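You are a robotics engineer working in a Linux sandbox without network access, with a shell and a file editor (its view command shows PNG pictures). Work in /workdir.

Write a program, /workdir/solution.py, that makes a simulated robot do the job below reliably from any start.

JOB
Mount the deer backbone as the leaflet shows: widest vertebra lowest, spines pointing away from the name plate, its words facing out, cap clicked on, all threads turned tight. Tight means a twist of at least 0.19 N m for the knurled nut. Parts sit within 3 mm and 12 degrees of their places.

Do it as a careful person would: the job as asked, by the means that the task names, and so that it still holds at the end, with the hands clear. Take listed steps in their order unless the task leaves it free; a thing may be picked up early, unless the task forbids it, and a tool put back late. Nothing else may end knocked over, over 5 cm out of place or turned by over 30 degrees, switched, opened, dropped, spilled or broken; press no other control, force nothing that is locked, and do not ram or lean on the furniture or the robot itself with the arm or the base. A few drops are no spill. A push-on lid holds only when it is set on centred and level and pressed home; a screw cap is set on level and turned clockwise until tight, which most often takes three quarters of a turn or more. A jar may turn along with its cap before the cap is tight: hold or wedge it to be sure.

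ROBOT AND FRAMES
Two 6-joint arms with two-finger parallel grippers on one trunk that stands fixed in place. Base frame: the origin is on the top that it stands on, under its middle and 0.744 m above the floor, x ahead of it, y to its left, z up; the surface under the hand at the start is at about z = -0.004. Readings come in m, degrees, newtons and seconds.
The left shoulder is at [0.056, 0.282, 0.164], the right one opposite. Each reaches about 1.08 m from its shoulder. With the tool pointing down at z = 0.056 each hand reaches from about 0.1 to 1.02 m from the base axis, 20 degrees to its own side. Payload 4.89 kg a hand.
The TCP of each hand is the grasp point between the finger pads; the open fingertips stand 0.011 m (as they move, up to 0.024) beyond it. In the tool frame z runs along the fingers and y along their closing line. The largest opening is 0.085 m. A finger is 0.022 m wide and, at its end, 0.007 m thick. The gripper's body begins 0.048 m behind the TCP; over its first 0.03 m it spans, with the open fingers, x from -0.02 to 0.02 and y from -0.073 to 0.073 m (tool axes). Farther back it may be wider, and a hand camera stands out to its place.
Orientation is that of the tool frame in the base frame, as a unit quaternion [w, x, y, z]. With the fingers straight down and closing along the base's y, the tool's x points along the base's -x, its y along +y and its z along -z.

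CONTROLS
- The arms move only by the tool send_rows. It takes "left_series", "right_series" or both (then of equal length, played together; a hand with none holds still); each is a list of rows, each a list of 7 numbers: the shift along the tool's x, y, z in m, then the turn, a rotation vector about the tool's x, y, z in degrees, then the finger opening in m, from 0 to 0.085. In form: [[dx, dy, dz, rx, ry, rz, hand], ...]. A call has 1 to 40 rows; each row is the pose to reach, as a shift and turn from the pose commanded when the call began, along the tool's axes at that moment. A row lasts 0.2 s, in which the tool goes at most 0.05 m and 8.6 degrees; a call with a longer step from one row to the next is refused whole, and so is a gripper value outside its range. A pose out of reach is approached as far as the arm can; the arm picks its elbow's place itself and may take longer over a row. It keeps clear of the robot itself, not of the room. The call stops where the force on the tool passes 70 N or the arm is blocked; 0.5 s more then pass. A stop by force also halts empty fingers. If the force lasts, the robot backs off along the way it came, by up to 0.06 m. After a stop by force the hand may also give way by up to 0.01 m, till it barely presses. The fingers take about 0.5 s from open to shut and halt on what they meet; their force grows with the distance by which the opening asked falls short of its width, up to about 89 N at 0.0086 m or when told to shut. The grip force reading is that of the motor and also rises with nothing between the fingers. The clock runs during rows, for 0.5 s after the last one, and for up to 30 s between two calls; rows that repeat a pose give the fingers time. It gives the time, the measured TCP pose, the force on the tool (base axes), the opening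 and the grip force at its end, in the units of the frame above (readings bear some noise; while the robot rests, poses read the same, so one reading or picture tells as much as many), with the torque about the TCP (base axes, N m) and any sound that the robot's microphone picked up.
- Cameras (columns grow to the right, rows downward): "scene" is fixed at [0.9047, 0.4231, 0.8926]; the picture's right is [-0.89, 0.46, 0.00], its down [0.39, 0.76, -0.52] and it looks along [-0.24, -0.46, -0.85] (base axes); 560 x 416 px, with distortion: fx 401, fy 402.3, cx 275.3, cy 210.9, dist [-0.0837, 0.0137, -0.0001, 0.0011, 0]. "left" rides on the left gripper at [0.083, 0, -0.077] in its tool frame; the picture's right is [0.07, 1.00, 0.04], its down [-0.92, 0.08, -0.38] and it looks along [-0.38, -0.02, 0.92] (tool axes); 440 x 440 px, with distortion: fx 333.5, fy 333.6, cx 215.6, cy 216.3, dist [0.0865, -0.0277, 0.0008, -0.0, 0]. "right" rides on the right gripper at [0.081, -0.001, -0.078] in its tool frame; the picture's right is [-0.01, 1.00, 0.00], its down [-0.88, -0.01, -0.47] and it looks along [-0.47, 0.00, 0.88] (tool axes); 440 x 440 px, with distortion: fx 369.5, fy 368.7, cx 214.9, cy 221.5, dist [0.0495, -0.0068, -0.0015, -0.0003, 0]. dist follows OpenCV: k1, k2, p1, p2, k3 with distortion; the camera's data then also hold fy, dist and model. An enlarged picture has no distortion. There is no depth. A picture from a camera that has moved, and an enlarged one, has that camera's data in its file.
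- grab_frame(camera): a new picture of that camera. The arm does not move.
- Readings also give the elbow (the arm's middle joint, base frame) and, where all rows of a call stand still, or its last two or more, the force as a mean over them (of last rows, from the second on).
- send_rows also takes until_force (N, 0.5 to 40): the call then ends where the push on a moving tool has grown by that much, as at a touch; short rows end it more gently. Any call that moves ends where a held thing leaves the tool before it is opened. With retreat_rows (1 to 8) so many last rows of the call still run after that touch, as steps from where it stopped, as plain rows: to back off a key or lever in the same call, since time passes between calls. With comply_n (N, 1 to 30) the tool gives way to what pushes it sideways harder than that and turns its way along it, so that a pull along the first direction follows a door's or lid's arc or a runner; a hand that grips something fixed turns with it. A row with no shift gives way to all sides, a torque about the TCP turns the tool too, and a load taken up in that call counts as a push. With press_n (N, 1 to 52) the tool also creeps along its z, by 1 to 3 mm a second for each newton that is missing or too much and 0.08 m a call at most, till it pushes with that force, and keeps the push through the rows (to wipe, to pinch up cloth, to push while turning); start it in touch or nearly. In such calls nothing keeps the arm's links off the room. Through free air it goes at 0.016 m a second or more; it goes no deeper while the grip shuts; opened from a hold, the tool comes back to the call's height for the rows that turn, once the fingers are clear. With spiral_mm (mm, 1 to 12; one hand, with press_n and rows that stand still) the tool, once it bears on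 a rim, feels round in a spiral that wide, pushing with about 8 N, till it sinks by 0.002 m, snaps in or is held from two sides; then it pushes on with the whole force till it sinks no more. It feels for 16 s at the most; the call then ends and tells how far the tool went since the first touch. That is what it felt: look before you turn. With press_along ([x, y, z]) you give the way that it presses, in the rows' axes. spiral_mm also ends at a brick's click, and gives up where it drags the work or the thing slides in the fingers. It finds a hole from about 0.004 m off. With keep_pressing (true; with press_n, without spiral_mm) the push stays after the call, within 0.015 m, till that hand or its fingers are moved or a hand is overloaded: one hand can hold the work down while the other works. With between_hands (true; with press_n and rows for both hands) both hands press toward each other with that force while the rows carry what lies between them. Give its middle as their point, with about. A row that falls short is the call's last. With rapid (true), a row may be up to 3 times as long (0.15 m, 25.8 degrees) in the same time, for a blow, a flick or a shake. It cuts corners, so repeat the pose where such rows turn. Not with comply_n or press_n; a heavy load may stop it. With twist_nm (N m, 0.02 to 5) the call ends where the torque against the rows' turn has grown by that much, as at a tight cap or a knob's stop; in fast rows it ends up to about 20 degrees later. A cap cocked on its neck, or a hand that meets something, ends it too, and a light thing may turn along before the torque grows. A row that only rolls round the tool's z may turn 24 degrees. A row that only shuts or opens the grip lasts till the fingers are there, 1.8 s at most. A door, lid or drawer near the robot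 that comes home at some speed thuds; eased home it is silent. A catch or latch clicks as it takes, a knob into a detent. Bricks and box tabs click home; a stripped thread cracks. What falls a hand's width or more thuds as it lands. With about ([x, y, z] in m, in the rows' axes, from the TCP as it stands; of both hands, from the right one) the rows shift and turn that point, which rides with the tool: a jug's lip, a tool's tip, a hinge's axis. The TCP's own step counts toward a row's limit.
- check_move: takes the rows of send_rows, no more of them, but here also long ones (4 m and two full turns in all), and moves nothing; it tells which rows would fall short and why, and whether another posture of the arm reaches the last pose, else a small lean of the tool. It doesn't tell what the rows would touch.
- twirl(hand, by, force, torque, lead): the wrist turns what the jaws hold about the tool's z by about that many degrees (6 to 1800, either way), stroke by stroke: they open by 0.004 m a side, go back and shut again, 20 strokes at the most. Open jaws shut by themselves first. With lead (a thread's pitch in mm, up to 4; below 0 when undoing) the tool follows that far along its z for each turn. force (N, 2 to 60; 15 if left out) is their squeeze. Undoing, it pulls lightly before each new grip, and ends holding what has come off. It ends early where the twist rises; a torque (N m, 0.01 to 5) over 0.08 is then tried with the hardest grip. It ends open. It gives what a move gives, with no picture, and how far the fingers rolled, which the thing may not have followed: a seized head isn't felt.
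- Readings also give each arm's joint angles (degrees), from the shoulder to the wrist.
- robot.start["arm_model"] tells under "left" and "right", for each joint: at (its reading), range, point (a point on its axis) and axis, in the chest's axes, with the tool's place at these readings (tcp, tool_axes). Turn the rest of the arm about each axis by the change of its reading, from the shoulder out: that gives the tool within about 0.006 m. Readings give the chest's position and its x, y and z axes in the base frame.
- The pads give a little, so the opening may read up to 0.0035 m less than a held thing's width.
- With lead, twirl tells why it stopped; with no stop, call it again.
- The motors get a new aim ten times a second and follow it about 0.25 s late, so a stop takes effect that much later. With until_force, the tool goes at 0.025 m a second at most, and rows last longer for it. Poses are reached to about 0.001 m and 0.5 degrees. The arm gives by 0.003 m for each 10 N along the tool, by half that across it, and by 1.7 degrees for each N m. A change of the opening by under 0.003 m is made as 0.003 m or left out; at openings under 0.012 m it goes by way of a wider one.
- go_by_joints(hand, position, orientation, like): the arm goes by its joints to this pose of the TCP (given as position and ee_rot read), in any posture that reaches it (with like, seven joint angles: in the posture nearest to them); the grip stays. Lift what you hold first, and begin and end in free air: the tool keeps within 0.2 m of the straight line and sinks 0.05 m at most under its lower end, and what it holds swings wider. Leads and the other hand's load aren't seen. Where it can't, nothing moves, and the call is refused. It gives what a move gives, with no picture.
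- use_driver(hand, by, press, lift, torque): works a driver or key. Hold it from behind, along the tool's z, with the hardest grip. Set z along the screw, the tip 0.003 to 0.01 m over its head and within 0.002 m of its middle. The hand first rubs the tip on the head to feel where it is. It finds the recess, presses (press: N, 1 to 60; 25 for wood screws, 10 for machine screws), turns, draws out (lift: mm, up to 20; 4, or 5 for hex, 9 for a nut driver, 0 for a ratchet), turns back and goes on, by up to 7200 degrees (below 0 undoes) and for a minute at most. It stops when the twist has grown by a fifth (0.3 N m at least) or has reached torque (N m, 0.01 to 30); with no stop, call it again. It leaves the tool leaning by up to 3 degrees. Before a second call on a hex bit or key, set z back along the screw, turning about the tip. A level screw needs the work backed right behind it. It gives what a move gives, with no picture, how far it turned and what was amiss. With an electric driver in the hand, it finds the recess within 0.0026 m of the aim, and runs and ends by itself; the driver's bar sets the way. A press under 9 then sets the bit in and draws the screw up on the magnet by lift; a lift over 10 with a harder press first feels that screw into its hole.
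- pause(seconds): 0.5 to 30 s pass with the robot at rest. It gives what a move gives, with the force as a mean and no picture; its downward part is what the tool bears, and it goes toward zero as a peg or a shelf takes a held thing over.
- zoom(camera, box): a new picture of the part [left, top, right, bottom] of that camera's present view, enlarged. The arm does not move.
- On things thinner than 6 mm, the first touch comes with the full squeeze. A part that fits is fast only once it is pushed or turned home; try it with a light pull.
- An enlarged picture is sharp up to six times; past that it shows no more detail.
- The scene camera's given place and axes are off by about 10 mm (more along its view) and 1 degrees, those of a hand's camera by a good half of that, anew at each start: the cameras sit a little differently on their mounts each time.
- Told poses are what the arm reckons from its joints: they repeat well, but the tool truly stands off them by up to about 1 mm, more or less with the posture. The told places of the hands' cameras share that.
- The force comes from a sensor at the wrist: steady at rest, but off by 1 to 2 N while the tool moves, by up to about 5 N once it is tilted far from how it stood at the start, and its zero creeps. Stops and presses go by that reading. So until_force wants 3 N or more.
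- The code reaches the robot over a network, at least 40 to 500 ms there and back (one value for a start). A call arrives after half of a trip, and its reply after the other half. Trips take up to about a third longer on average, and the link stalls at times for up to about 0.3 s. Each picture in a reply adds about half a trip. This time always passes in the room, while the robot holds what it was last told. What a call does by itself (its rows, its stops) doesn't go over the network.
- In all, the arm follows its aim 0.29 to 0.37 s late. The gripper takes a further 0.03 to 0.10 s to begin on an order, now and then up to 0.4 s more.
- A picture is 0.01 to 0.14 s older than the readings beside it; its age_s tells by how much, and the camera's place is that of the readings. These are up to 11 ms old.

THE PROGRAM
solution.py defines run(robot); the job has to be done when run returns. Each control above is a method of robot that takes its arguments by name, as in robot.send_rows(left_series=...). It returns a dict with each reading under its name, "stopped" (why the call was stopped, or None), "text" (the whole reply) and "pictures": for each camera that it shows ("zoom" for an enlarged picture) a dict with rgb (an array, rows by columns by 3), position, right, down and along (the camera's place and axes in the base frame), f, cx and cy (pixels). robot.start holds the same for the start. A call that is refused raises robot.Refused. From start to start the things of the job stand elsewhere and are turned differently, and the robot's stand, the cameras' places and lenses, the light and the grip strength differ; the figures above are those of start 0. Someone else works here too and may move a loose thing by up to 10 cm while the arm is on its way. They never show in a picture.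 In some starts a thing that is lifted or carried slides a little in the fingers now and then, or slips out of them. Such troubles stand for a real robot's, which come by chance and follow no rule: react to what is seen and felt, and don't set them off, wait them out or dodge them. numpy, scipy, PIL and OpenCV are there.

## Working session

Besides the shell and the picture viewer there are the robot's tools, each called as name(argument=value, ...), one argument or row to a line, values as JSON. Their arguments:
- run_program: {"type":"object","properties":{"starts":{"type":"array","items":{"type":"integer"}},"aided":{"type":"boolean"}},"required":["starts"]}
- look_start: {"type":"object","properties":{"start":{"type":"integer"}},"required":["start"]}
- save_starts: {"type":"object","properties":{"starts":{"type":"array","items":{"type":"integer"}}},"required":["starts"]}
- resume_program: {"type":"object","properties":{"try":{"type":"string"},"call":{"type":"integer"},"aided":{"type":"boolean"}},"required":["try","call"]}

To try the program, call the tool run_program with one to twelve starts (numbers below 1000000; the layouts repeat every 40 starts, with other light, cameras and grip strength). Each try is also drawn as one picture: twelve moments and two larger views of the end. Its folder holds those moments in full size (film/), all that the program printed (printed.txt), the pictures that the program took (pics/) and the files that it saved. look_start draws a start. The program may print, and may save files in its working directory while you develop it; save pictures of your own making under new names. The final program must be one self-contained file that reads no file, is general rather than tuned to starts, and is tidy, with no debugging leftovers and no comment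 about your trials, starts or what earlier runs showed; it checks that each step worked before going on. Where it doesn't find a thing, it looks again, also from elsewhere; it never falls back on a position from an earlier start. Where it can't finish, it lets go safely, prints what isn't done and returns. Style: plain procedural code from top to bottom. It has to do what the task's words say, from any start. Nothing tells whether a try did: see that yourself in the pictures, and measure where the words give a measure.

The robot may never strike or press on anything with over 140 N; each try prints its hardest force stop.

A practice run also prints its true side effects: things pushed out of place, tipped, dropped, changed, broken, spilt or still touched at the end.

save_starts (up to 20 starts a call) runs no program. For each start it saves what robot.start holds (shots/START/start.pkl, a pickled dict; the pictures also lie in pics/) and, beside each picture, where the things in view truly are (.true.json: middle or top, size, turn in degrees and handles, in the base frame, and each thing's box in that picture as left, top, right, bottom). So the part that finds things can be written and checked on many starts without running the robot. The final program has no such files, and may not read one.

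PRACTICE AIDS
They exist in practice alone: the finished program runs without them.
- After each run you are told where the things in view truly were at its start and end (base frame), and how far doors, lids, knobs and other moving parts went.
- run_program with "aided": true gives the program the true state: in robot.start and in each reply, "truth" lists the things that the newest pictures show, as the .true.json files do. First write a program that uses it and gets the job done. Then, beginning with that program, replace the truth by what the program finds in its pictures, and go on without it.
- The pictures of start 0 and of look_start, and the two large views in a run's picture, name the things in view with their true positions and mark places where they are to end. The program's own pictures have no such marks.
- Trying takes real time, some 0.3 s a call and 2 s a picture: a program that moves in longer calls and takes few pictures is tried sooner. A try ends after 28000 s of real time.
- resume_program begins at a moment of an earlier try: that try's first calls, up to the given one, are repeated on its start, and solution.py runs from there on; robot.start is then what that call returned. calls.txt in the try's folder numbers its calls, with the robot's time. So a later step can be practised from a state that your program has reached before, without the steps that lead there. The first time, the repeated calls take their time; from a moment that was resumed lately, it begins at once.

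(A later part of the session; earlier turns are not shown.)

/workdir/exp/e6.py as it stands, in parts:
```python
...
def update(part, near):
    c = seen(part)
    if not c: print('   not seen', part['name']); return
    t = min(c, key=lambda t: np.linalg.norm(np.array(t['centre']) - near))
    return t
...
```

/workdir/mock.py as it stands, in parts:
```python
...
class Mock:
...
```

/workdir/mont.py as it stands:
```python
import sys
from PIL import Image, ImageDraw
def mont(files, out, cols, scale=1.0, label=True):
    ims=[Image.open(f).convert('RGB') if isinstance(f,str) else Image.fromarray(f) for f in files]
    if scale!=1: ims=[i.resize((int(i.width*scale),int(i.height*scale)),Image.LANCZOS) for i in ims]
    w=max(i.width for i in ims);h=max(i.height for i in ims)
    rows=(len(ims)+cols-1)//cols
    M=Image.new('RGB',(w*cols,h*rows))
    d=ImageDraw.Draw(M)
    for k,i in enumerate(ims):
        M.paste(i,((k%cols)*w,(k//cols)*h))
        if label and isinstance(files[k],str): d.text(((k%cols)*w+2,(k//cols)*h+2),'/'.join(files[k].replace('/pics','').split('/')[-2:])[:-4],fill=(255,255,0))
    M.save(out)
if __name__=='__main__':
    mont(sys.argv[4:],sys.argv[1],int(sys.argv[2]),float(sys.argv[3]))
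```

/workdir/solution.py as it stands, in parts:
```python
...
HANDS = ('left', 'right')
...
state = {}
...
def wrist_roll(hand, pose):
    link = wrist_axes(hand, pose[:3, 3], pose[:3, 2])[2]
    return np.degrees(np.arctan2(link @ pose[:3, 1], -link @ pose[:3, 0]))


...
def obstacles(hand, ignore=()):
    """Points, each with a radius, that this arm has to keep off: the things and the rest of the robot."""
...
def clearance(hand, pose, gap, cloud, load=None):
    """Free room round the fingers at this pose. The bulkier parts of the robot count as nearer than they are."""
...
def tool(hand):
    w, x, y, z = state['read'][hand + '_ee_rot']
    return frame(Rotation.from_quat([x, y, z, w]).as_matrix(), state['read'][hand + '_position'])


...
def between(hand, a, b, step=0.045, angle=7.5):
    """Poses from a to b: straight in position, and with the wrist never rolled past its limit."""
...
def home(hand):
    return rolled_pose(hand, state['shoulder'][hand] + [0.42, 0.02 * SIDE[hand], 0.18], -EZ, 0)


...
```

```bash
cd /workdir && cat src/a_base.py src/b_arm.py
```

```text
import cv2
import numpy as np
from scipy import ndimage
from scipy.spatial.transform import Rotation

HANDS = ('left', 'right')
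OTHER = {'left': 'right', 'right': 'left'}
SIDE = {'left': 1.0, 'right': -1.0}
EX, EY, EZ = np.eye(3)
MM = 0.001

# Everything the program has learnt so far: readings, calibration and the places of things.
state = {}


class Trouble(Exception):
    """A step did not work out."""


# ---------------------------------------------------------------- geometry

def frame(rotation=np.eye(3), position=(0, 0, 0)):
    pose = np.eye(4)
    pose[:3, :3], pose[:3, 3] = rotation, position
    return pose


def shift(x=0.0, y=0.0, z=0.0):
    return frame(position=(x, y, z))


def turn(axis, degrees):
    return frame(cv2.Rodrigues(np.asarray(axis, float) * np.radians(degrees))[0])


def inverse(pose):
    return frame(pose[:3, :3].T, -pose[:3, :3].T @ pose[:3, 3])


def carry(pose, points):
    return np.asarray(points) @ pose[:3, :3].T + pose[:3, 3]


def unit(vector):
    return vector / np.maximum(np.linalg.norm(vector, axis=-1, keepdims=True), 1e-12)


def cross(a, b):
    return np.array([a[1] * b[2] - a[2] * b[1], a[2] * b[0] - a[0] * b[2], a[0] * b[1] - a[1] * b[0]])


def wrap(degrees):
    return (degrees + 180) % 360 - 180


def heading(vector):
    return np.degrees(np.arctan2(vector[1], vector[0]))


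def lean(axis):
    """Degrees between a direction and straight up."""
    return np.degrees(np.arccos(np.clip(axis[2], -1, 1)))


def turn_vector(pose):
    return Rotation.from_matrix(pose[:3, :3]).as_rotvec(degrees=True)


def apart(a, b):
    """Distance in m and angle in degrees between two poses."""
    return np.linalg.norm(a[:3, 3] - b[:3, 3]), np.linalg.norm(turn_vector(inverse(a) @ b))


def upright(position, yaw=0.0):
    return shift(*position) @ turn(EZ, yaw)


def hand_down(position, azimuth, tilt=0.0):
    """Fingers down, camera on the side of the azimuth. A positive tilt swings the camera up over the fingers."""
    return upright(position, azimuth) @ turn(EX, 180) @ turn(EY, tilt)


def line(a, b, step):
    a, b = np.array(a, float), np.array(b, float)
    return np.linspace(a, b, max(2, int(np.ceil(np.linalg.norm(b - a) / step)) + 1))


def sheet(corner, along, across, step):
    return np.vstack([line(p, p + across, step) for p in line(corner, np.add(corner, along), step)])


# ---------------------------------------------------------------- the arms' shape

UPPER_ARM, FOREARM, WRIST_LINK, WRIST_OFFSET, TOOL_LENGTH = 0.425, 0.392, 0.1, 0.134, 0.242
LINK_RADII = np.array([0.062, 0.056, 0.056, 0.046, 0.046, 0.046, 0.043])
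ROLL_LIMIT = 171.0


def fingertip(gap):
    """How far the fingertips stand beyond the TCP at this opening."""
    return np.sqrt(0.057 ** 2 - (gap / 2 - 0.006) ** 2) - 0.033


def wrist_axes(hand, position, pointing):
    """The arm's outward direction, its pitch axis and the direction of its last link."""
    reach = position - TOOL_LENGTH * pointing - state['shoulder'][hand]
    swing = np.arctan2(reach[1], reach[0]) + SIDE[hand] * np.arcsin(min(1, WRIST_OFFSET / np.hypot(*reach[:2])))
    outward = np.array([np.cos(swing), np.sin(swing), 0])
    pitch = np.array([-outward[1], outward[0], 0])
    return outward, pitch, unit(cross(pointing, pitch))


def wrist_roll(hand, pose):
    link = wrist_axes(hand, pose[:3, 3], pose[:3, 2])[2]
    return np.degrees(np.arctan2(link @ pose[:3, 1], -link @ pose[:3, 0]))


def rolled_pose(hand, position, pointing, roll):
    link = wrist_axes(hand, position, pointing)[2]
    return frame(np.column_stack([-link, cross(link, pointing), pointing]), position) @ turn(EZ, roll)


def arm_links(hand, pose, strict=True):
    """The ends of the arm's links at this tool pose; None where the posture is out of reach or awkward."""
    position, pointing = pose[:3, 3], pose[:3, 2]
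    outward, pitch, link = wrist_axes(hand, position, pointing)
    base, inward = state['shoulder'][hand], -SIDE[hand] * pitch
    wrist = position - TOOL_LENGTH * pointing
    knuckle = wrist - WRIST_LINK * link
    out, up = (knuckle - base) @ outward, knuckle[2] - base[2]
    span = np.hypot(out, up)
    rise = np.arctan2(up, out) + np.arccos(min(1, (UPPER_ARM ** 2 + span ** 2 - FOREARM ** 2) / (2 * UPPER_ARM * span)))
    elbow = base + UPPER_ARM * (np.cos(rise) * outward + np.sin(rise) * EZ)
    forearm_end = knuckle - WRIST_OFFSET * inward
    fore = forearm_end - elbow
    bend = wrap(heading((link @ outward, link[2])) - heading((fore @ outward, fore[2])))
    if strict and (not 0.17 < span < 0.8 or abs(pointing @ pitch) > 0.93 or not -125 < bend < 165
                   or (wrist - base) @ outward < 0.2 or abs(wrist_roll(hand, pose)) > ROLL_LIMIT):
        return None
    return np.array([[base, base + 0.14 * inward], [base + 0.138 * inward, elbow + 0.138 * inward],
                     [elbow, elbow + 0.14 * inward], [elbow, forearm_end], [forearm_end, knuckle],
                     [knuckle - 0.02 * link, wrist], [wrist - 0.02 * pointing, position - 0.125 * pointing]])


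def hand_boxes(gap):
    """The gripper as boxes in the tool frame: low corner and high corner."""
    tip, half = fingertip(gap), gap / 2
    finger = np.array([[[-0.011, half, tip - 0.02], [0.011, half + 0.0075, tip]],
                       [[-0.011, half, tip - 0.04], [0.011, half + 0.015, tip - 0.018]],
                       [[-0.02, half, tip - 0.07], [0.02, half + 0.034, tip - 0.035]],
                       [[-0.02, half, -0.085], [0.02, max(0.066, half + 0.032), tip - 0.055]]])
    mirrored = finger.copy()
    mirrored[:, :, 1] = -finger[:, ::-1, 1]
    body = [[[-0.02, -0.04, -0.09], [0.02, 0.04, -0.048]], [[-0.062, -0.03, -0.135], [0.04, 0.03, -0.078]],
            [[0.04, -0.02, -0.125], [0.112, 0.02, -0.066]]]
    return np.concatenate([finger, mirrored, body])


def box_corners(boxes):
    return np.array([[box[i, 0], box[j, 1], box[k, 2]] for box in boxes for i in (0, 1) for j in (0, 1) for k in (0, 1)])


def box_distance(points, boxes):
    outside = np.maximum(np.maximum(boxes[:, None, 0] - points, points - boxes[:, None, 1]), 0)
    return np.sqrt((outside ** 2).sum(-1))


def link_distance(points, links):
    start, along = links[:, None, 0], links[:, None, 1] - links[:, None, 0]
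    share = np.clip(((points - start) * along).sum(-1) / (along ** 2).sum(-1), 0, 1)
    return np.sqrt(((points - start - share[..., None] * along) ** 2).sum(-1))


def obstacles(hand, ignore=()):
    """Points, each with a radius, that this arm has to keep off: the things and the rest of the robot."""
    clouds = [np.c_[points, np.zeros(len(points))] for name, points in state['clouds'].items() if name not in ignore]
    other = OTHER[hand]
    pose = tool(other)
    for (a, b), radius in zip(arm_links(other, pose, strict=False), LINK_RADII):
        points = line(a, b, 0.03)
        clouds.append(np.c_[points, np.full(len(points), radius + 0.005)])
    points = carry(pose, box_corners(hand_boxes(state['gap'][other])))
    clouds.append(np.c_[points, np.full(len(points), 0.012)])
    return np.vstack(clouds)


def clearance(hand, pose, gap, cloud, load=None):
    """Free room round the fingers at this pose. The bulkier parts of the robot count as nearer than they are."""
    links = arm_links(hand, pose)
    if links is None:
        return -1.0
    points, radii = cloud[:, :3], cloud[:, 3]
    room = (link_distance(points, links[1:]) - LINK_RADII[1:, None] - radii).min() - 0.008
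    boxes = hand_boxes(gap)
    margins = np.array([0, 0, 0.002, 0.004] * 2 + [0.004] * 3)
    corners = carry(pose, box_corners(boxes[margins > 0]))
    own = np.concatenate([links[:4], [[links[0, 0], links[0, 0] - 0.16 * EZ]]])
    room = min(room, (link_distance(np.vstack([corners, pose[:3, 3]]), own) - np.r_[LINK_RADII[:4], 0.08][:, None]).min() - 0.01,
               corners[:, 2].min() - state['board_z'] - 0.005, (links[3:, :, 2].T - LINK_RADII[3:]).min() - state['board_z'] - 0.02)
    if load is not None:
        boxes, margins = np.concatenate([boxes, [load]]), np.r_[margins, 0]
    local = carry(inverse(pose), points)
    near = np.abs(local).max(1) < 0.22
    if near.any():
        room = min(room, (box_distance(local[near], boxes) - margins[:, None] - radii[near]).min())
    return room


# ---------------------------------------------------------------- moving

def call(name, **arguments):
    try:
        reply = getattr(state['robot'], name)(**arguments)
    except state['robot'].Refused as refusal:
        raise Trouble(f'the robot refused a call: {refusal}')
    state['read'].update({key: value for key, value in reply.items() if key.startswith(HANDS)})
    return reply


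def tool(hand):
    w, x, y, z = state['read'][hand + '_ee_rot']
    return frame(Rotation.from_quat([x, y, z, w]).as_matrix(), state['read'][hand + '_position'])


def force(hand):
    return np.array(state['read'][hand + '_wrist_force'])


def between(hand, a, b, step=0.045, angle=7.5):
    """Poses from a to b: straight in position, and with the wrist never rolled past its limit."""
    rolls = wrist_roll(hand, a), wrist_roll(hand, b)
    count = int(np.ceil(max(apart(a, b)[0] / step, apart(a, b)[1] / angle, 1)))
    for _ in range(6):
        poses = [rolled_pose(hand, a[:3, 3] * (1 - s) + b[:3, 3] * s, unit(a[:3, 2] * (1 - s) + b[:3, 2] * s),
                             rolls[0] * (1 - s) + rolls[1] * s) for s in np.arange(count + 1) / count]
        cosine = min((np.sum(p[:3, :3] * q[:3, :3]) - 1) / 2 for p, q in zip(poses, poses[1:]))
        sharpest = np.degrees(np.arccos(np.clip(cosine, -1, 1)))
        if sharpest < angle + 0.8:
            return poses[1:]
        count = min(int(np.ceil(count * sharpest / angle)), 120)
    return None


def play(hand, poses, **options):
    """Send the tool through these poses, one row each. Ends at the first stop."""
    while True:
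        back = inverse(state['aim'][hand])
        rows = []
        for pose in poses[:40]:
            rotation = turn_vector(back @ pose)
            if rows and np.linalg.norm(rotation) > 165:
                break
            rows.append([*map(float, (back @ pose)[:3, 3]), *map(float, rotation), float(state['gap'][hand])])
        reply = call('send_rows', **{hand + '_series': rows}, **options)
        miss = inverse(poses[len(rows) - 1]) @ tool(hand)
        halfway = shift(*miss[:3, 3] / 2) @ turn(turn_vector(miss), 0.5)
        state['aim'][hand] = tool(hand) if reply['stopped'] else poses[len(rows) - 1] @ halfway
        poses = poses[len(rows):]
        if reply['stopped'] or not poses:
            return reply


def slide(hand, goal, step=0.045, **options):
    """Move straight to the goal, without a search for a free way."""
    poses = between(hand, state['aim'][hand], goal, step)
    if poses is None:
        raise Trouble('the wrist cannot follow a straight move')
    return play(hand, poses, **options)


def home(hand):
    return rolled_pose(hand, state['shoulder'][hand] + [0.42, 0.02 * SIDE[hand], 0.18], -EZ, 0)


def find_way(hand, start, goal, ignore=()):
    """Poses that lead from start to goal clear of everything known; None if there are none."""
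    cloud, load = obstacles(hand, ignore), state['load'][hand]
    gap = max(state['gap'][hand], min(0.085, state['read'][hand + '_finger_gap']))
    ends = [clearance(hand, pose, gap, cloud, load) for pose in (start, goal)]
    top = state['board_z'] + 0.33

    def raised(pose, z, level=False):
        position = np.r_[pose[:2, 3], max(z, pose[2, 3])]
        return rolled_pose(hand, position, -EZ if level else pose[:3, 2], wrist_roll(hand, pose))

    def free(pose):
        need = min(0.02, *(room - 0.002 + 0.1 * np.linalg.norm(pose[:2, 3] - end[:2, 3])
                           for room, end in zip(ends, (start, goal))))
        return clearance(hand, pose, gap, cloud, load) >= max(need, -0.02)

    low = max(start[2, 3], goal[2, 3])
    middle_roll = (wrist_roll(hand, start) + wrist_roll(hand, goal)) / 2
    detour = rolled_pose(hand, home(hand)[:3, 3] + [0.08, -0.2 * SIDE[hand], 0.04], -EZ, middle_roll)
    routes = [[], [raised(start, low)], [raised(goal, low)], [raised(start, top), raised(goal, top)],
              [raised(start, top + 0.08), raised(goal, top + 0.08)],
              [raised(start, top, True), raised(goal, top, True)],
              [raised(start, top + 0.05), detour, raised(goal, top + 0.05)], [detour]]
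    for route in routes:
        stations = [start] + route + [goal]
        legs = [between(hand, a, b) for a, b in zip(stations, stations[1:]) if b is goal or np.abs(a - b).max() > 1e-4]
        if all(leg is not None for leg in legs):
            poses = [pose for leg in legs for pose in leg]
            checks = [pose for a, b in zip(stations, stations[1:]) for pose in between(hand, a, b, 0.022, 11) or []]
            if all(free(pose) for pose in checks):
                return poses
    return None


def follow(hand, way):
    """Move along a free way and come to rest at its end."""
    reply = play(hand, way + way[-1:])
    if reply['stopped']:
        raise Trouble(reply['stopped'])
    if apart(tool(hand), way[-1])[0] > 0.01:
        state['aim'][hand] = tool(hand)
        raise Trouble('the arm fell short of its goal')


def travel(hand, goal, ignore=()):
    way = find_way(hand, state['aim'][hand], goal, ignore)
    if way is None:
        raise Trouble('no free way for the arm')
    follow(hand, way)


def set_gap(hand, gap):
    state['gap'][hand] = float(np.clip(gap, 0, 0.085))
    return play(hand, [state['aim'][hand]])


def park(hand):
    if apart(tool(hand), home(hand))[0] > 0.03:
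        roll = np.clip(wrist_roll(hand, tool(hand)), -100, 100)
        travel(hand, home(hand) @ turn(EZ, roll))


def wake_up(robot):
    start = robot.start
    state.clear()
    state.update(robot=robot, read={key: value for key, value in start.items() if key.startswith(HANDS)},
                 clouds={}, board_z=0.005, scale=1.0, load=dict.fromkeys(HANDS))
    state['shoulder'] = {hand: np.add(start['chest position'], start['arm_model'][hand]['point'][0]) for hand in HANDS}
    state['aim'] = {hand: tool(hand) for hand in HANDS}
    state['gap'] = {hand: min(0.085, start[hand + '_finger_gap']) for hand in HANDS}
    state['lens'], state['mount'], state['correction'] = {}, {}, {}
    for hand in HANDS:
        picture = start.get('pictures', {}).get(hand) or call('grab_frame', camera=hand)['pictures'][hand]
        state['lens'][hand] = picture
        state['mount'][hand] = inverse(tool(hand)) @ told_camera(picture)
        state['correction'][hand] = np.eye(4)


def told_camera(picture):
    axes = np.column_stack([picture['right'], picture['down'], picture['along']])
    return frame(Rotation.from_matrix(axes).as_matrix(), picture['position'])
```

```bash
cd /workdir && cat src/c_things.py src/d_look.py exp/aid.py exp/e6.py mock.py
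```

```text
# ---------------------------------------------------------------- the things' shapes
# Sizes are nominal; the kit's true scale is measured on the stand. A part's frame lies at the lower end of its bore,
# z along the bore. Assembled, all frames share the stand's axes: spines along +y, the slot and the words toward -y.

SLATE = np.array([147, 108, 20]) * MM
COLLAR_TOP, SHOULDER, ROD_TOP = 31.2 * MM, 221.8 * MM, 251.3 * MM
SLOT_Y, SLOT_TOP, SLOT_FLOOR = -42 * MM, 30 * MM, 22 * MM
BOARD_THICKNESS = 9 * MM
BONE_WIDTHS = np.array([126.3, 111.7, 97.1, 82.5, 67.9, 53.3]) * MM
BONE_LENGTHS = np.array([55.0, 56.0, 57.0, 58.0, 59.0, 60.0]) * MM
BONE_HEIGHTS = np.array([29.4, 28.4, 27.5, 26.5, 25.5, 24.6]) * MM
BONE_RADIUS = 13 * MM
SIZES = {'disc': np.array([24.6, 24.6, 5.9]) * MM, 'nut': np.array([27.5, 27.5, 13.7]) * MM,
         'cap': np.array([14.7, 14.7, 18.6]) * MM, 'plate': np.array([58.9, 3.0, 31.4]) * MM}


def size(part):
    """Width, depth and height of a part."""
    rank = part.get('rank', 0)
    nominal = SIZES.get(part['kind'], np.array([BONE_WIDTHS[rank], BONE_LENGTHS[rank], BONE_HEIGHTS[rank]]))
    return nominal * state['scale']


def middle(part):
    """The middle of a part's bounding box, in its own frame."""
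    depth, height = size(part)[1:]
    return np.array([0, depth / 2 - BONE_RADIUS * state['scale'] if part['kind'] == 'bone' else 0, height / 2])


def circle(radius, z, count):
    angles = np.arange(count) * 2 * np.pi / count
    return np.c_[radius * np.cos(angles), radius * np.sin(angles), np.full(count, z)]


def part_cloud(part):
    width, depth, height = size(part)
    if part['kind'] == 'plate':
        return sheet([-width / 2, 0, 0], width * EX, height * EZ, 8 * MM)
    if part['kind'] != 'bone':
        return np.vstack([circle(width / 2, z, 12) for z in (0, height / 2, height)])
    radius = BONE_RADIUS * state['scale']
    clouds = [circle(radius, z, 12) for z in (0.2 * height, 0.6 * height, height)]
    for z in (0.4 * height, 0.85 * height):
        clouds.append(line([0, radius, z], [0, depth - radius, z], 6 * MM))
        for side in (-1, 1):
            clouds.append(line([side * radius, 4 * MM, z], [side * width / 2, -7 * MM, z], 6 * MM))
            clouds.append([[side * 13 * MM, 21 * MM, z]])
    return np.vstack(clouds)


def stand_cloud():
    clouds = [sheet(SLATE * [-0.5, -0.5, 1], SLATE[0] * EX, SLATE[1] * EY, 12 * MM), circle(18 * MM, COLLAR_TOP, 10),
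              sheet([-35 * MM, SLOT_Y - 7 * MM, SLOT_TOP], 70 * MM * EX, 14 * MM * EY, 14 * MM)]
    clouds += [line(point + COLLAR_TOP * EZ, point + ROD_TOP * EZ, 12 * MM) for point in circle(4 * MM, 0, 3)]
    return np.vstack(clouds) * state['scale']


def leaflet_cloud():
    """The leaflet's frame lies in the middle of its foot, y toward its back."""
    return np.vstack([sheet([-0.215, 0, 0], 0.43 * EX, [0, 0.14, 0.27], 0.022),
                      sheet([-0.215, 0.2, 0], 0.43 * EX, [0, -0.06, 0.24], 0.05)])


def put(thing, pose):
    """Note where a thing is; None while it is in a hand or its place is unknown."""
    thing['pose'] = pose
    if pose is None:
        state['clouds'].pop(thing['name'], None)
    else:
        state['clouds'][thing['name']] = carry(pose, stand_cloud() if thing['kind'] == 'stand' else part_cloud(thing))


# ---------------------------------------------------------------- taking pictures

def camera(view):
    return view['told'] @ state['correction'][view['hand']]


def camera_now(hand):
    return tool(hand) @ state['mount'][hand] @ state['correction'][hand]


def project(view, points, pose=None):
    local = carry(inverse(camera(view) if pose is None else pose), points)
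    return view['centre'] + view['f'] * local[..., :2] / np.maximum(local[..., 2:], 1e-3)


def take(hand, point=None, radius=None):
    """An undistorted picture of a ball round the point, or of all that the hand's camera sees."""
    lens = state['lens'][hand]
    rows, columns = lens['rgb'].shape[:2]
    box = [0, 0, columns, rows]
    if point is not None:
        local = carry(inverse(camera_now(hand)), point)
        ray = local[:2] / local[2]
        pixel = np.array([lens['cx'], lens['cy']]) + lens['f'] * ray * (1 + lens['dist'][0] * ray @ ray)
        half = np.clip(lens['f'] * radius / local[2], rows / 12, rows / 2)
        pixel = np.clip(pixel, half, [columns - half, rows - half])
        box = [int(round(value)) for value in (*(pixel - half), *(pixel + half))]
    picture = call('zoom', camera=hand, box=box)['pictures']['zoom']
    return {'hand': hand, 'rgb': np.asarray(picture['rgb'], np.uint8), 'f': picture['f'], 'told': told_camera(picture),
            'centre': np.array([picture['cx'], picture['cy']]), 'tool': tool(hand),
            'gap': state['read'][hand + '_finger_gap']}


def viewpoint(hand, point, distance, slant, azimuth, tilt):
    """The tool pose that puts the camera at this distance from the point, this many degrees off straight above it."""
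    attitude = hand_down((0, 0, 0), azimuth, tilt)
    eye = point + carry(turn(EZ, azimuth) @ turn(EY, slant), distance * EZ)
    return shift(*(eye - (attitude @ state['mount'][hand] @ state['correction'][hand])[:3, 3])) @ attitude


def effort(hand, pose):
    """About how many rows it takes to get there."""
    now = state['aim'][hand]
    return max(apart(now, pose)[0] / 0.045, apart(now, pose)[1] / 7.5, abs(wrist_roll(hand, pose) - wrist_roll(hand, now)) / 7.5)


def travel_to_any(hand, poses, room=0.012):
    """Go to the first of these poses that is free and can be reached. Tells whether there was one."""
    cloud = obstacles(hand)
    free = [pose for pose in poses if clearance(hand, pose, state['gap'][hand], cloud, state['load'][hand]) > room]
    for pose in free[:5]:
        way = find_way(hand, state['aim'][hand], pose)
        if way is not None:
            follow(hand, way)
            return True
    return False


def look(hand, point, radius, distance, slant=0.0, azimuths=range(0, 360, 20), tilt=None):
    """Bring the camera over the point and take a picture; None if the arm cannot get there."""
    tilts = (12 - 0.6 * slant, 25 - slant, 38 - slant) if tilt is None else (tilt,)
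    for tilt in tilts:
        poses = [viewpoint(hand, point, distance, slant, azimuth, tilt) for azimuth in azimuths]
        poses.sort(key=lambda pose: effort(hand, pose) + abs(wrist_roll(hand, pose)) / 90)
        if travel_to_any(hand, poses):
            return take(hand, point if radius else None, radius)
    return None


import pickle, time
np.set_printoptions(precision=4, suppress=True, linewidth=160)
LOG = []
_call = call
def call(name, **a):
    r = _call(name, **a)
    if 'truth' in r and r.get('pictures'): state['truth'] = r['truth']
    if 't' in r: state['t'] = r['t']
    if r.get('heard'): print('   HEARD', r['heard'], state['t'])
    if r.get('stopped') and 'as was asked' not in r['stopped'] and 'amount asked' not in r['stopped']: print('   STOP', r['stopped'], state['t'])
    return r
def keep(v, tag, name=''):
    if v is None: print('no view', tag, name); return
    v = dict(v); v.update(tag=tag, name=name, truth=state.get('truth'), t=state.get('t')); LOG.append(v)
KIND = {'slate': 'stand', 'loin ': 'bone', 'cork ': 'disc', 'name ': 'plate', 'knurl': 'nut', 'acorn': 'cap'}
def true_pose(part, t):
    c = np.array(t['centre'])
    if part['kind'] == 'stand': return upright([c[0], c[1], t['foot_top_z'][0]], t['yaw'])
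    if part['kind'] == 'cap' and t['tilt'] > 45: return upright(c, t['yaw']) @ turn(EX, -90) @ shift(*-middle(part))
    return upright(c, t['yaw']) @ shift(*-middle(part))
def true_world(T):
    st = [t for t in T if 'slate' in t['name']][0]
    state['scale'] = st['size'][2] / ROD_TOP; state['board_z'] = st['foot_top_z'][0]
    parts = {}; n = {}
    for t in T:
        k = KIND.get(t['name'][:5])
        if k:
            i = n[k] = n.get(k, -1) + 1
            p = dict(kind=k, name=k + (str(i) if k in ('bone', 'disc') else ''), rank=i, t=t); put(p, true_pose(p, t)); parts[p['name']] = p
    b = [t for t in T if 'board' in t['name']]; l = [t for t in T if 'leaflet' in t['name']]
    z = state['board_z']
    if l: L = upright([*l[0]['centre'][:2], z - 0.009], l[0]['yaw']) @ shift(y=-0.0965)
    if b: B = upright([*b[0]['centre'][:2], z], b[0]['yaw'])
    if not b and not l: B = upright([0.5, 0.05, z], 100)
    if not l: L = B @ shift(-0.02, 0.215, -0.009)
    elif not b: B = L @ shift(0.02, -0.225, 0.009)
    state['clouds']['leaflet'] = carry(L, leaflet_cloud()); state['board'] = B
    return parts
def seen(part):
    c = [t for t in state['truth'] if t['name'] == part['t']['name'] and t['size'] == part['t']['size']]
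    return c
def grasps(part):
    k = part['kind']; w, d, h = size(part); m = middle(part)
    if k == 'bone': return [(hand_down([0, m[1], 0.003 + fingertip(d)], a), d) for a in (0, 180)]
    if k == 'disc': return [(hand_down([0, 0, -0.004 + fingertip(d)], a), d) for a in range(0, 360, 30)]
    if k == 'nut': return [(hand_down([0, 0, 0.003 + fingertip(d)], a), d) for a in range(0, 360, 30)]
    if k == 'cap': return [(hand_down([0, 0, 0.0105], -90, -90) @ shift(z=0.006 - fingertip(d)), d)]
    if k == 'plate': return [(hand_down([0, 0, 0.024], -90, -25) @ shift(z=-0.013), w)]
def pick_hand(part):
    best = None
    for hand in HANDS:
        cloud = obstacles(hand, (part['name'],)); cloud = cloud[cloud[:, 3] == 0]
        for G, d in grasps(part):
            P = part['pose'] @ G
            sc = min(0.015, clearance(hand, P, d + 0.014, cloud)) - abs(wrist_roll(hand, P)) * 1e-5 - 0.01 * abs(np.linalg.norm(P[:2, 3] - state['shoulder'][hand][:2]) - 0.5)
            if best is None or sc > best[0]: best = (sc, hand, G, d)
    return best
def update(part, near):
    c = seen(part)
    if not c: print('   not seen', part['name']); return
    t = min(c, key=lambda t: np.linalg.norm(np.array(t['centre']) - near))
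    return t
def run(robot):
    wake_up(robot); t0 = time.time()
    P = true_world(robot.start['truth']); B = state['board']; stand = P['stand']
    try:
        for hand in HANDS:
            p = tool(hand); p[2, 3] = 0.36; slide(hand, p)
        for hand in HANDS:
            keep(look(hand, np.array([0.44 - 0.03 * SIDE[hand], 0.22 * SIDE[hand] - 0.04, 0]), None, 0.6, tilt=25, azimuths=[180, 150, 210, 120, 240]), 'over')
        for hand in HANDS:
            park(OTHER[hand])
            for x in (0.33, 0.11):
                keep(look(hand, carry(B, [x * SIDE[hand], 0, 0]), None, 0.42, tilt=22), 'survey')
            tip = carry(stand['pose'], [0, 0, ROD_TOP * state['scale']]); base = stand['pose'][:3, 3] + [0, 0, 0.02]
            keep(look(hand, base, 0.1, 0.4), 'stand_top')
            for roll, tilt, slant in ((-120, 0, 22), (-30, -20, 32), (60, 0, 22), (150, 20, 8)):
                az = heading(rolled_pose(hand, tip + 0.05 * EZ, -EZ, roll)[:3, 0])
                v = look(hand, tip, None, 0.15, slant, [az], tilt); keep(v, 'stand_all')
                if v: keep(take(hand, tip - 0.015 * EZ, 0.025), 'stand_tip'); keep(take(hand, base, 0.09), 'stand_base')
        names = ['bone0', 'disc0', 'bone3', 'disc1', 'bone5', 'nut', 'cap', 'plate']
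        for name in names:
            part = P[name]
            try:
                sc, hand, G, d = pick_hand(part)
                print(name, hand, round(sc, 4), state['t'])
                park(OTHER[hand]); state['gap'][hand] = 0.085
                c = carry(part['pose'], middle(part)); r = max(size(part)) / 2 + 0.02
                az = heading((part['pose'] @ G)[:3, 0])
                keep(look(hand, c, r, 0.2, azimuths=[az]) or look(hand, c, r, 0.2), 'top', name)
                t = update(part, c)
                if t is None or np.linalg.norm(np.array(t['centre']) - part['t']['centre']) > 0.003:
                    print('   MOVED', t, part['t']); keep(look(hand, c, None, 0.35, tilt=22), 'survey'); t = update(part, c)
                    part['t'] = t; put(part, true_pose(part, t)); sc, hand, G, d = pick_hand(part); park(OTHER[hand]); c = carry(part['pose'], middle(part))
                if sc < -0.002 or (name != 'cap' and t['tilt'] > 3):
                    for a in (0, 120, 240): keep(look(hand, c, r, 0.17, 28, [a, a + 20, a - 20], 0), 'hover', name)
                    continue
                T = part['pose'] @ G; state['gap'][hand] = d + 0.014
                travel(hand, shift(z=0.06) @ T); keep(take(hand, c, r), 'hover', name)
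                t = update(part, c)
                if t is None or np.linalg.norm(np.array(t['centre']) - part['t']['centre']) > 0.003:
                    print('   MOVED2', t, part['t']); continue
                if name == 'plate':
                    keep(look(hand, c, r, 0.17, -20, [az], 40), 'back', name); travel(hand, shift(z=0.06) @ T)
                slide(hand, T, 0.02); set_gap(hand, d - 0.005); old = part['pose']; put(part, None)
                mid = carry(inverse(G), middle(part)); r = max(size(part)[1:].max() / 2, size(part)[0] / 2 if name == 'plate' else 0) + 0.012
                def held(tag):
                    keep(take(hand, carry(tool(hand), mid), r), tag, name); t = update(part, carry(tool(hand), mid))
                    e = t and 1000 * (carry(inverse(tool(hand)), t['centre']) - mid)
                    if not hasattr(robot, 'mock'): print('   ', tag, state['read'][hand + '_finger_gap'], state['read'][hand + '_grip_force'], t and (e.round(1), t['tilt']))
                    return hasattr(robot, 'mock') or (t is not None and np.linalg.norm(e) < 15)
                slide(hand, shift(z=0.05) @ T, 0.025); ok = held('held')
                pts = carry(inverse(G), part_cloud(part)); state['load'][hand] = np.array([pts.min(0), pts.max(0)])
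                S = stand['pose']; tip = carry(S, [0, 0, ROD_TOP * state['scale']]); base = S[:3, 3] + [0, 0, 0.02]
                if name == 'plate':
                    goals = [S @ shift(0, SLOT_Y - 0.005, 0.055) @ G]; target = carry(S, [0, SLOT_Y, 0.03]); tr = 0.05
                elif name == 'cap':
                    goals = [upright(tip + 0.018 * EZ, a) @ G for a in range(0, 360, 15)]; target = tip; tr = 0.025
                else:
                    goals = [shift(z=0.012) @ S @ shift(z=ROD_TOP * state['scale']) @ turn(EZ, a) @ G @ shift(x=-0.02) for a in ([0] if part['kind'] == 'bone' else range(0, 360, 30))]; target = tip - 0.015 * EZ; tr = 0.025
                    if part['kind'] == 'bone': goals = [shift(*(-0.018 * S[:3, 1])) @ goals[0] @ shift(x=-0.01)]
                goals.sort(key=lambda g: effort(hand, g))
                if ok and travel_to_any(hand, goals, 0.002):
                    ok = held('held2'); keep(take(hand, target, tr), 'target', name)
                    if name not in ('plate', 'cap'): keep(take(hand, base, 0.09), 'target_base', name)
                    t = update(stand, base)
                    if t and np.linalg.norm(np.array(t['centre']) - stand['t']['centre']) > 0.003: print('   STAND MOVED', t); stand['t'] = t; put(stand, true_pose(stand, t))
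                else: print('   no place pose', ok)
                if ok:
                    travel(hand, shift(z=0.05) @ T); ok = held('held3')
                state['load'][hand] = None
                if ok:
                    slide(hand, shift(z=0.0005) @ T, 0.02); set_gap(hand, d + 0.014); slide(hand, shift(z=0.06) @ T); put(part, old)
                else:
                    state['gap'][hand] = 0.085
                    keep(look(hand, (c + base) / 2, None, 0.45, tilt=22), 'survey'); t = update(part, c); print('   DROPPED', t)
                    if t:
                        c = np.array(t['centre']); put(part, true_pose(part, t)); keep(look(hand, c, 0.07, 0.2), 'top', name)
                        for a in (0, 120, 240): keep(look(hand, c, 0.06, 0.17, 28, [a, a + 20, a - 20], 0), 'hover', name)
            except Trouble as e:
                print('   TROUBLE', e); state['load'][hand] = None
    finally:
        pickle.dump(dict(views=LOG, mount=state['mount'], truth=robot.start['truth']), open('log.pkl', 'wb'))
        print('real', round(time.time() - t0), time.strftime('%H:%M:%S'))
        if not hasattr(robot, 'mock'): print(' ' * 2500)
import pickle, json, sys, runpy, time
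import numpy as np
from scipy.spatial.transform import Rotation as Rot
def load_truth(s):
    T=json.load(open(f'/workdir/shots/{s}/pics/000_scene.true.json'))['things']
    return T
class Mock:
    class Refused(Exception): pass
    def __init__(self, s):
        self.start = pickle.load(open(f'/workdir/shots/{s}/start.pkl','rb')); self.truth = load_truth(s); self.start['truth'] = self.truth
        self.T = {}; self.gap = {}; self.mount = {}; self.t = 0; self.n = 0; self.pics = 0; self.mock = True
        for h in ('left','right'):
            q = self.start[h+'_ee_rot']; T = np.eye(4); T[:3,:3] = Rot.from_quat(q[1:]+q[:1]).as_matrix(); T[:3,3] = self.start[h+'_position']
            self.T[h] = T; self.gap[h] = 0.085
            p = self.start['pictures'][h]; C = np.eye(4); C[:3,:] = np.c_[p['right'],p['down'],p['along'],p['position']]
            self.mount[h] = np.linalg.inv(T) @ C
    def reply(self):
        r = dict(t=self.t, stopped=None, text='')
        for h in self.T:
            q = Rot.from_matrix(self.T[h][:3,:3]).as_quat().round(3)
            r.update({h+'_position': list(self.T[h][:3,3].round(4)), h+'_ee_rot': [q[3],*q[:3]], h+'_wrist_force':[0,0,0], h+'_ft_torque':[0,0,0], h+'_finger_gap': self.gap[h], h+'_grip_force':0})
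        return r
    def send_rows(self, left_series=None, right_series=None, **kw):
        self.n += 1
        for h, rows in (('left',left_series),('right',right_series)):
            if rows is None: continue
            if not 1 <= len(rows) <= 40: raise self.Refused('rows')
            prev = np.eye(4)
            for r in rows:
                D = np.eye(4); D[:3,3] = r[:3]; D[:3,:3] = Rot.from_rotvec(r[3:6], degrees=True).as_matrix()
                d = np.linalg.inv(prev) @ D; rv = Rot.from_matrix(d[:3,:3]).as_rotvec(degrees=True)
                lim = 24 if np.linalg.norm(rv[:2]) < 0.01 and np.linalg.norm(d[:2,3]) < 1e-4 else 8.6
                if np.linalg.norm(d[:3,3]) > 0.05 or np.linalg.norm(rv) > lim or not 0 <= r[6] <= 0.085: raise self.Refused(f'step {d[:3,3]} {rv} {r[6]}')
                prev = D
            self.T[h] = self.T[h] @ prev; self.gap[h] = r[6]; n = len(rows)
        self.t += 0.2*n + 0.75
        return self.reply()
    def zoom(self, camera, box=None):
        self.pics += 1
        p = dict(self.start['pictures'][camera])
        if box is not None and (box[0] < 0 or box[1] < 0 or box[2] > p['rgb'].shape[1] or box[3] > p['rgb'].shape[0]): raise self.Refused(f'box {box}')
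        if camera != 'scene':
            C = self.T[camera] @ self.mount[camera]; p.update(right=C[:3,0],down=C[:3,1],along=C[:3,2],position=C[:3,3])
        return dict(pictures={'zoom' if box else camera: p}, truth=self.truth, stopped=None)
    def grab_frame(self, camera): return self.zoom(camera)
    def pause(self, seconds): self.t += seconds; return self.reply()
    def check_move(self, **kw): return dict(text='', stopped=None)
if __name__ == '__main__':
    import os; os.chdir('/workdir/tmp')
    for s in map(int, sys.argv[1:]):
        m = Mock(s); t = time.time()
        runpy.run_path('/workdir/solution.py')['run'](m)
        print('start', s, 'sim time', round(m.t), 'calls', m.n, 'pics', m.pics, 'cpu', round(time.time()-t,1))
```

```bash
cd /workdir && cat src/[a-d]_*.py exp/aid.py exp/e6.py > solution.py && cat > tmp/dbg.py <<'EOF'
import sys; sys.path.insert(0,'/workdir')
import mock, runpy, numpy as np, os
os.chdir('/workdir/tmp')
G={}
exec(open('/workdir/solution.py').read(),G)
m=mock.Mock(1)
try: G['run'](m)
except Exception as e: print('EXC',e)
globals().update(G)
for h in HANDS:
    p=tool(h); print(h,p[:3,3],p[:3,2],wrist_roll(h,p), clearance(h,p,0.085,obstacles(h)), clearance(h,home(h),0.085,obstacles(h)))
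h='right'
for p in between(h,tool(h),home(h)): print(p[:3,3], clearance(h,p,0.085,obstacles(h)))
print({k:(v.min(0),v.max(0)) for k,v in state['clouds'].items() if k in('leaflet','stand')})
EOF
python3 tmp/dbg.py; cat exp/e4.py exp/lib0.py
```

```text
real 0 16:36:37
EXC no free way for the arm
left [0.452  0.1778 0.4969] [-0.422   0.     -0.9066] -10.917253474175741 0.1022405567933464 0.10482599292402955
right [ 0.4924 -0.2321  0.4979] [-0.2109 -0.3655 -0.9066] -41.37326347825549 0.025975730476310847 -0.024354387571172934
[ 0.4914 -0.2494  0.4851] 0.029956938999225975
[ 0.4903 -0.2668  0.4723] 0.026168041670970518
[ 0.4893 -0.2841  0.4595] 0.020992420747103432
[ 0.4883 -0.3014  0.4466] 0.015904985597413476
[ 0.4873 -0.3188  0.4338] 0.011067511495947258
[ 0.4862 -0.3361  0.421 ] 0.006695824637261191
[ 0.4852 -0.3534  0.4082] 0.0016002186970267701
[ 0.4842 -0.3708  0.3954] -0.005081258751481674
[ 0.4832 -0.3881  0.3825] -0.011373414106697836
[ 0.4821 -0.4054  0.3697] -0.016914470678844426
[ 0.4811 -0.4228  0.3569] -0.021233205843820886
[ 0.4801 -0.4401  0.3441] -0.024354387571172934
{'stand': (array([ 0.261, -0.164,  0.019]), array([0.407, 0.008, 0.25 ])), 'leaflet': (array([-0.0371, -0.4489, -0.01  ]), array([0.3692, 0.0194, 0.26  ]))}
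def roll(h, deg, rate=24, **kw):
    n = int(np.ceil(abs(deg) / rate)); dz = kw.pop('dz', 0)
    rows = [[0, 0, dz * k / n, 0, 0, deg * k / n, S['grip'][h]] for k in range(1, n + 1)]
    r = note(S['robot'].send_rows(**{h + '_series': rows}, **kw))
    p, R = S['cmd'][h]
    if r['stopped']:
        R1 = pose(h)[1]; a = np.degrees(np.arctan2(R[:, 1] @ R1[:, 0], R[:, 0] @ R1[:, 0])); a = (a + 5) % 360 - 5
        dz *= a / deg; deg = a
    S['cmd'][h] = (p + R[:, 2] * dz, R @ Rz(deg))
    print(f"roll {deg:.1f} t={r['t']} p={pose(h)[0]} j={r[h+'_joint angles'][-1]} F={r[h+'_wrist_force']} T={r[h+'_ft_torque']} gap={r[h+'_finger_gap']} gf={r[h+'_grip_force']}", r['stopped'], r.get('heard'))
    return r
def tr(*names):
    T = truth()
    print('   TRUTH', [(t['name'][:5], t['centre'], t['yaw'], t['tilt'], t['foot_top_z']) for n in names for t in things(n, T)])
def run(robot):
    init(robot); S['scene'] = snap('scene'); T = S['scene']['truth']; S['mute'] = 'right'
    st = things('stand', T)[0]; z0 = st['foot_top_z'][0]; top = at(st['centre'], st['foot_top_z'][1])
    h = 'left'
    c = np.array(things('nut', T)[0]['centre'])
    go(h, at(c, 0.33), 180, g=0.045)
    move(h, at(c, z0 + 0.027))
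    move(h, g=0.023, hold=1)
    move(h, at(c, 0.33))
    move(h, at(top, 0.33))
    move(h, top + up(0.032))
    move(h, top + up(0.0), until_force=6)
    for i in range(12):
        j = S[h + '_joint angles'][-1]
        r = roll(h, j + 165, twist_nm=0.12, dz=(j + 165) / 360 * 0.0009)
        if r['stopped']: break
        move(h, g=0.036)
        roll(h, -330)
        move(h, g=0.023)
    tr('nut', 'stand')
    move(h, g=0.036)
    roll(h, S[h + '_joint angles'][-1] - 100)
    move(h, g=0.021)
    for i in range(25):
        r = roll(h, 2)
        if abs(r[h + '_ft_torque'][2]) > 0.33: break
    tr('nut', 'stand')
    move(h, g=0.04); scene_zoom(top, 0.04)
    move(h, at(top, 0.33))
    c = np.array(things('cap', T)[0]['centre']); a = unit(258)
    p = c + a * 0.001
    go(h, at(p, 0.33), 78, g=0.03)
    move(h, at(p, z0 + 0.035), g=0.022)
    move(h, at(p, z0 + 0.015), until_force=4, v=0.002)
    move(h, pose(h)[0] + up(0.0015))
    gz = pose(h)[0][2] - z0 - 0.0075
    move(h, g=0.008, hold=1); snap(h)
    move(h, at(p, 0.33))
    st = truth('stand')[0]; top = at(st['centre'], st['foot_top_z'][1])
    move(h, [0.55, 0.15, 0.33], down(144, -45))
    R = down(144, -90)
    p = top - R[:, 2] * gz
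    move(h, at(p, 0.33), R)
    move(h, p + up(0.016)); snap(h); scene_zoom(top, 0.04); tr('cap', 'stand')
    move(h, p + up(-0.01), until_force=4, v=0.001); snap(h); scene_zoom(top, 0.04); tr('cap', 'stand')
    for i in range(14):
        r = move(h, S['cmd'][h][0] - up(0.001))
        if r.get('heard') or r[h + '_wrist_force'][2] > 50: break
    tr('cap', 'stand')
    move(h, pose(h)[0])
    move(h, g=0.035); snap(h); scene_zoom(top, 0.04)
    move(h, at(p, 0.33))
    move(h, [0.55, 0.15, 0.33], down(180, -25))
    tr('cap', 'stand', 'nut')
    t = things('plate', T)[0]; R = down(t['yaw'] - 90, -25)
    p = at(t['centre'], z0 + 0.024) - R[:, 2] * 0.013
    move(h, p + up(0.06), R, g=0.07)
    move(h, p, until_force=5); 
    move(h, g=0.054, hold=1); snap(h); scene_zoom(p, 0.06)
    move(h, p + up(0.08))
    st = truth('stand')[0]; R = down(st['yaw'] - 90, -25); u = unit(st['yaw'] - 90)
    p = at(st['centre'], z0 + 0.024 + 0.02) - R[:, 2] * 0.013 + u * 0.042
    move(h, p + u * 0.05 + up(0.05), R)
    move(h, p + up(0.02)); snap(h); tr('plate')
    move(h, p - up(0.01), until_force=4, v=0.002); snap(h); scene_zoom(p, 0.06); tr('plate')
    for i in range(8):
        r = move(h, S['cmd'][h][0] - up(0.001))
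        if r.get('heard') or r[h + '_wrist_force'][2] > 20: break
    tr('plate')
    move(h, pose(h)[0])
    move(h, g=0.072)
    move(h, p + u * 0.06 + up(0.06)); snap(h)
    move(h, [0.55, 0.25, 0.33], down(180))
    tr('plate', 'stand', 'cap', 'nut'); scene_zoom(top - up(0.12), 0.14); scene_zoom(top, 0.04)
import time, pickle
import numpy as np
from scipy.spatial.transform import Rotation as Rot
np.set_printoptions(precision=4, suppress=True, linewidth=160)
S = {}
def note(r):
    for k, v in r.items():
        if k != 'pictures': S[k] = v
    return r
def pose(h):
    q = S[h + '_ee_rot']
    return np.array(S[h + '_position'], float), Rot.from_quat([q[1], q[2], q[3], q[0]]).as_matrix()
def Rz(a): return Rot.from_euler('z', a, degrees=True).as_matrix()
def Ry(a): return Rot.from_euler('y', a, degrees=True).as_matrix()
def down(az, tilt=0):
    """camera side (tool x) toward azimuth az; tilt>0: camera goes on top, fingers point toward az"""
    return Rz(az) @ np.diag([1., -1, -1]) @ Ry(tilt)
def init(robot):
    S['robot'] = robot; note(robot.start)
    S['grip'] = {h: min(0.085, S[h + '_finger_gap']) for h in ('left', 'right')}
    S['log'] = []; S['cmd'] = {h: pose(h) for h in ('left','right')}
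def move(h, p=None, R=None, g=None, v=0.04, w=8.0, hold=0, show=False, **kw):
    p0, R0 = S['cmd'][h]
    p = p0 if p is None else np.array(p, float); R = R0 if R is None else R
    if g is not None: S['grip'][h] = g
    d = R0.T @ (p - p0); rv = Rot.from_matrix(R0.T @ R).as_rotvec(degrees=True)
    n = int(max(1, np.ceil(np.linalg.norm(d) / v), np.ceil(np.linalg.norm(rv) / w)))
    n = min(n, 40 - hold)
    rows = [[*map(float, d * k / n), *map(float, rv * k / n), S['grip'][h]] for k in list(range(1, n + 1)) + [n] * hold]
    t = time.time()
    r = note(S['robot'].send_rows(**{h + '_series': rows}, **kw))
    p1, R1 = pose(h)
    S['cmd'][h] = (p, R) if not r['stopped'] and 'press_n' not in kw and 'comply_n' not in kw else (p1, R1)
    print(f"{h} t={r['t']:.1f} p={p1} err={(1000*(p1-p)).round(1)} rot={Rot.from_matrix(R1@R.T).as_rotvec(degrees=True).round(2)} F={r[h+'_wrist_force']} T={r[h+'_ft_torque']} gap={r[h+'_finger_gap']} gf={r[h+'_grip_force']} stop={(r['stopped'] or '')[:90]}", [k + str(v) for k, v in r.items() if not k.startswith(('left','right','chest','stopped')) and k not in ('t','text','stopped','pictures','truth')])
    if show: print(r['text'])
    return r
def snap(cam, box=None, tag=''):
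    r = S['robot'].grab_frame(camera=cam) if box is None else S['robot'].zoom(camera=cam, box=[int(round(b)) for b in box])
    pic = dict(list(r['pictures'].values())[0])
    pic['cam'] = cam; pic['tag'] = tag; pic['box'] = box; pic['truth'] = r.get('truth')
    if cam != 'scene': pic['tcp'] = pose(cam)
    S['log'].append({k: v for k, v in pic.items() if k != 'rgb'})
    pickle.dump(S['log'], open('log.pkl', 'wb'))
    return pic
def proj(pic, P):
    d = np.array(P) - pic['position']
    z = d @ pic['along']
    return np.array([pic['cx'] + pic['f'] * (d @ pic['right']) / z, pic['cy'] + pic['f'] * (d @ pic['down']) / z]), z
def things(name, T=None):
    return [t for t in (T or S['robot'].start['truth']) if name in t['name']]
def view(h, P, az, tilt, dist):
    R = down(az, tilt)
    cam = np.array([0.082, 0, -0.077]); al = np.array([-0.43, 0, 0.903])
    return np.array(P) - R @ (cam + al * dist), R
def scene_zoom(P, half):
    pic = S['scene']
    uv, z = proj(pic, P); r = half * pic['f'] / z
    return snap('scene', [max(0,uv[0] - r), max(0,uv[1] - r), min(559,uv[0] + r), min(415,uv[1] + r)])

def unit(a): return np.array([np.cos(np.radians(a)), np.sin(np.radians(a)), 0])
def wrap(a): return (a + 180) % 360 - 180
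def truth(name=None):
    T = S['robot'].grab_frame(camera='scene')['truth']
    return things(name, T) if name else T
def azof(h):
    x = -S['cmd'][h][1][:, 1]
    return (np.degrees(np.arctan2(x[1], x[0])) - 90) % 360
def go(h, p, az, tilt=0, **kw):
    a0 = azof(h); az = az % 360; p0 = S['cmd'][h][0]
    if abs(az - a0) > 170: move(h, (p0 + np.array(p)) / 2, down((a0 + az) / 2, tilt))
    return move(h, p, down(az, tilt), **kw)
def up(z): return np.array([0, 0, z])
def at(p, z): return np.array([p[0], p[1], z])

def brief(r):
    note(r)
    print(' | '.join(l for l in r['text'].split('\n') if not any(w in l for w in ('elbow', 'chest', 'allow a turn')) and not l.startswith(S.get('mute', '#'))))
    return r
```

View /workdir/start0/pics/000_scene.png

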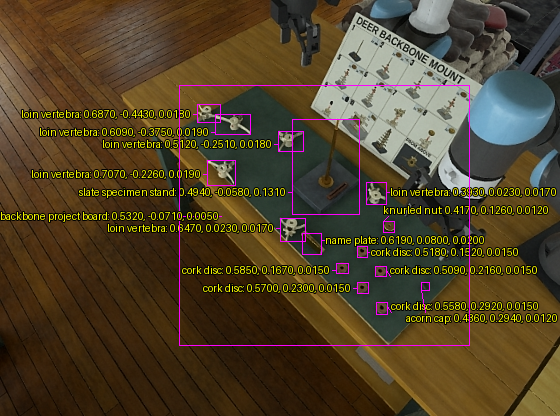

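```bash
cd /workdir && python3 - <<'EOF'
import json
for s in list(range(17))+[18,19]:
    T=json.load(open(f'shots/{s}/pics/000_scene.true.json'))['things']
    l=[t for t in T if 'leaflet' in t['name']]; b=[t for t in T if 'board' in t['name']]
    print(s, l and (l[0]['centre'],l[0]['yaw'],l[0]['size']), b and (b[0]['centre'],b[0]['yaw'],b[0]['size']))
EOF
python3 mont.py tmp/m.png 2 1.5 shots/1/pics/000_scene.png shots/12/pics/000_scene.png
```

```text
0 [] ([0.532, -0.071, 0.005], 103.0, [0.825, 0.305, 0.018])
1 [] ([0.416, -0.022, -0.001], 124.0, [0.823, 0.304, 0.018])
2 [] ([0.498, -0.074, 0.0], 82.0, [0.813, 0.3, 0.017])
3 [] ([0.497, -0.016, 0.003], 89.0, [0.82, 0.303, 0.018])
4 [] ([0.48, -0.052, 0.0], 93.0, [0.808, 0.298, 0.017])
5 [] ([0.483, -0.112, 0.001], 79.0, [0.784, 0.289, 0.017])
6 [] ([0.401, -0.061, 0.009], 129.0, [0.834, 0.308, 0.018])
7 ([0.188, -0.088, 0.132], 80.0, [0.42, 0.193, 0.265]) []
8 [] ([0.467, -0.056, 0.005], 123.0, [0.776, 0.286, 0.017])
9 [] []
10 [] ([0.527, -0.12, 0.004], 98.0, [0.814, 0.3, 0.017])
11 [] ([0.546, -0.075, 0.004], 88.0, [0.782, 0.289, 0.017])
12 ([0.241, -0.293, 0.126], 134.0, [0.42, 0.193, 0.265]) []
13 [] ([0.508, -0.091, 0.004], 93.0, [0.819, 0.302, 0.018])
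14 [] ([0.413, -0.027, -0.001], 131.0, [0.801, 0.296, 0.017])
15 [] ([0.527, -0.098, 0.007], 88.0, [0.813, 0.3, 0.017])
16 [] ([0.424, -0.023, 0.009], 126.0, [0.834, 0.308, 0.018])
18 ([0.217, -0.12, 0.128], 83.0, [0.42, 0.193, 0.265]) []
19 [] ([0.5, -0.097, 0.0], 96.0, [0.813, 0.3, 0.017])
```

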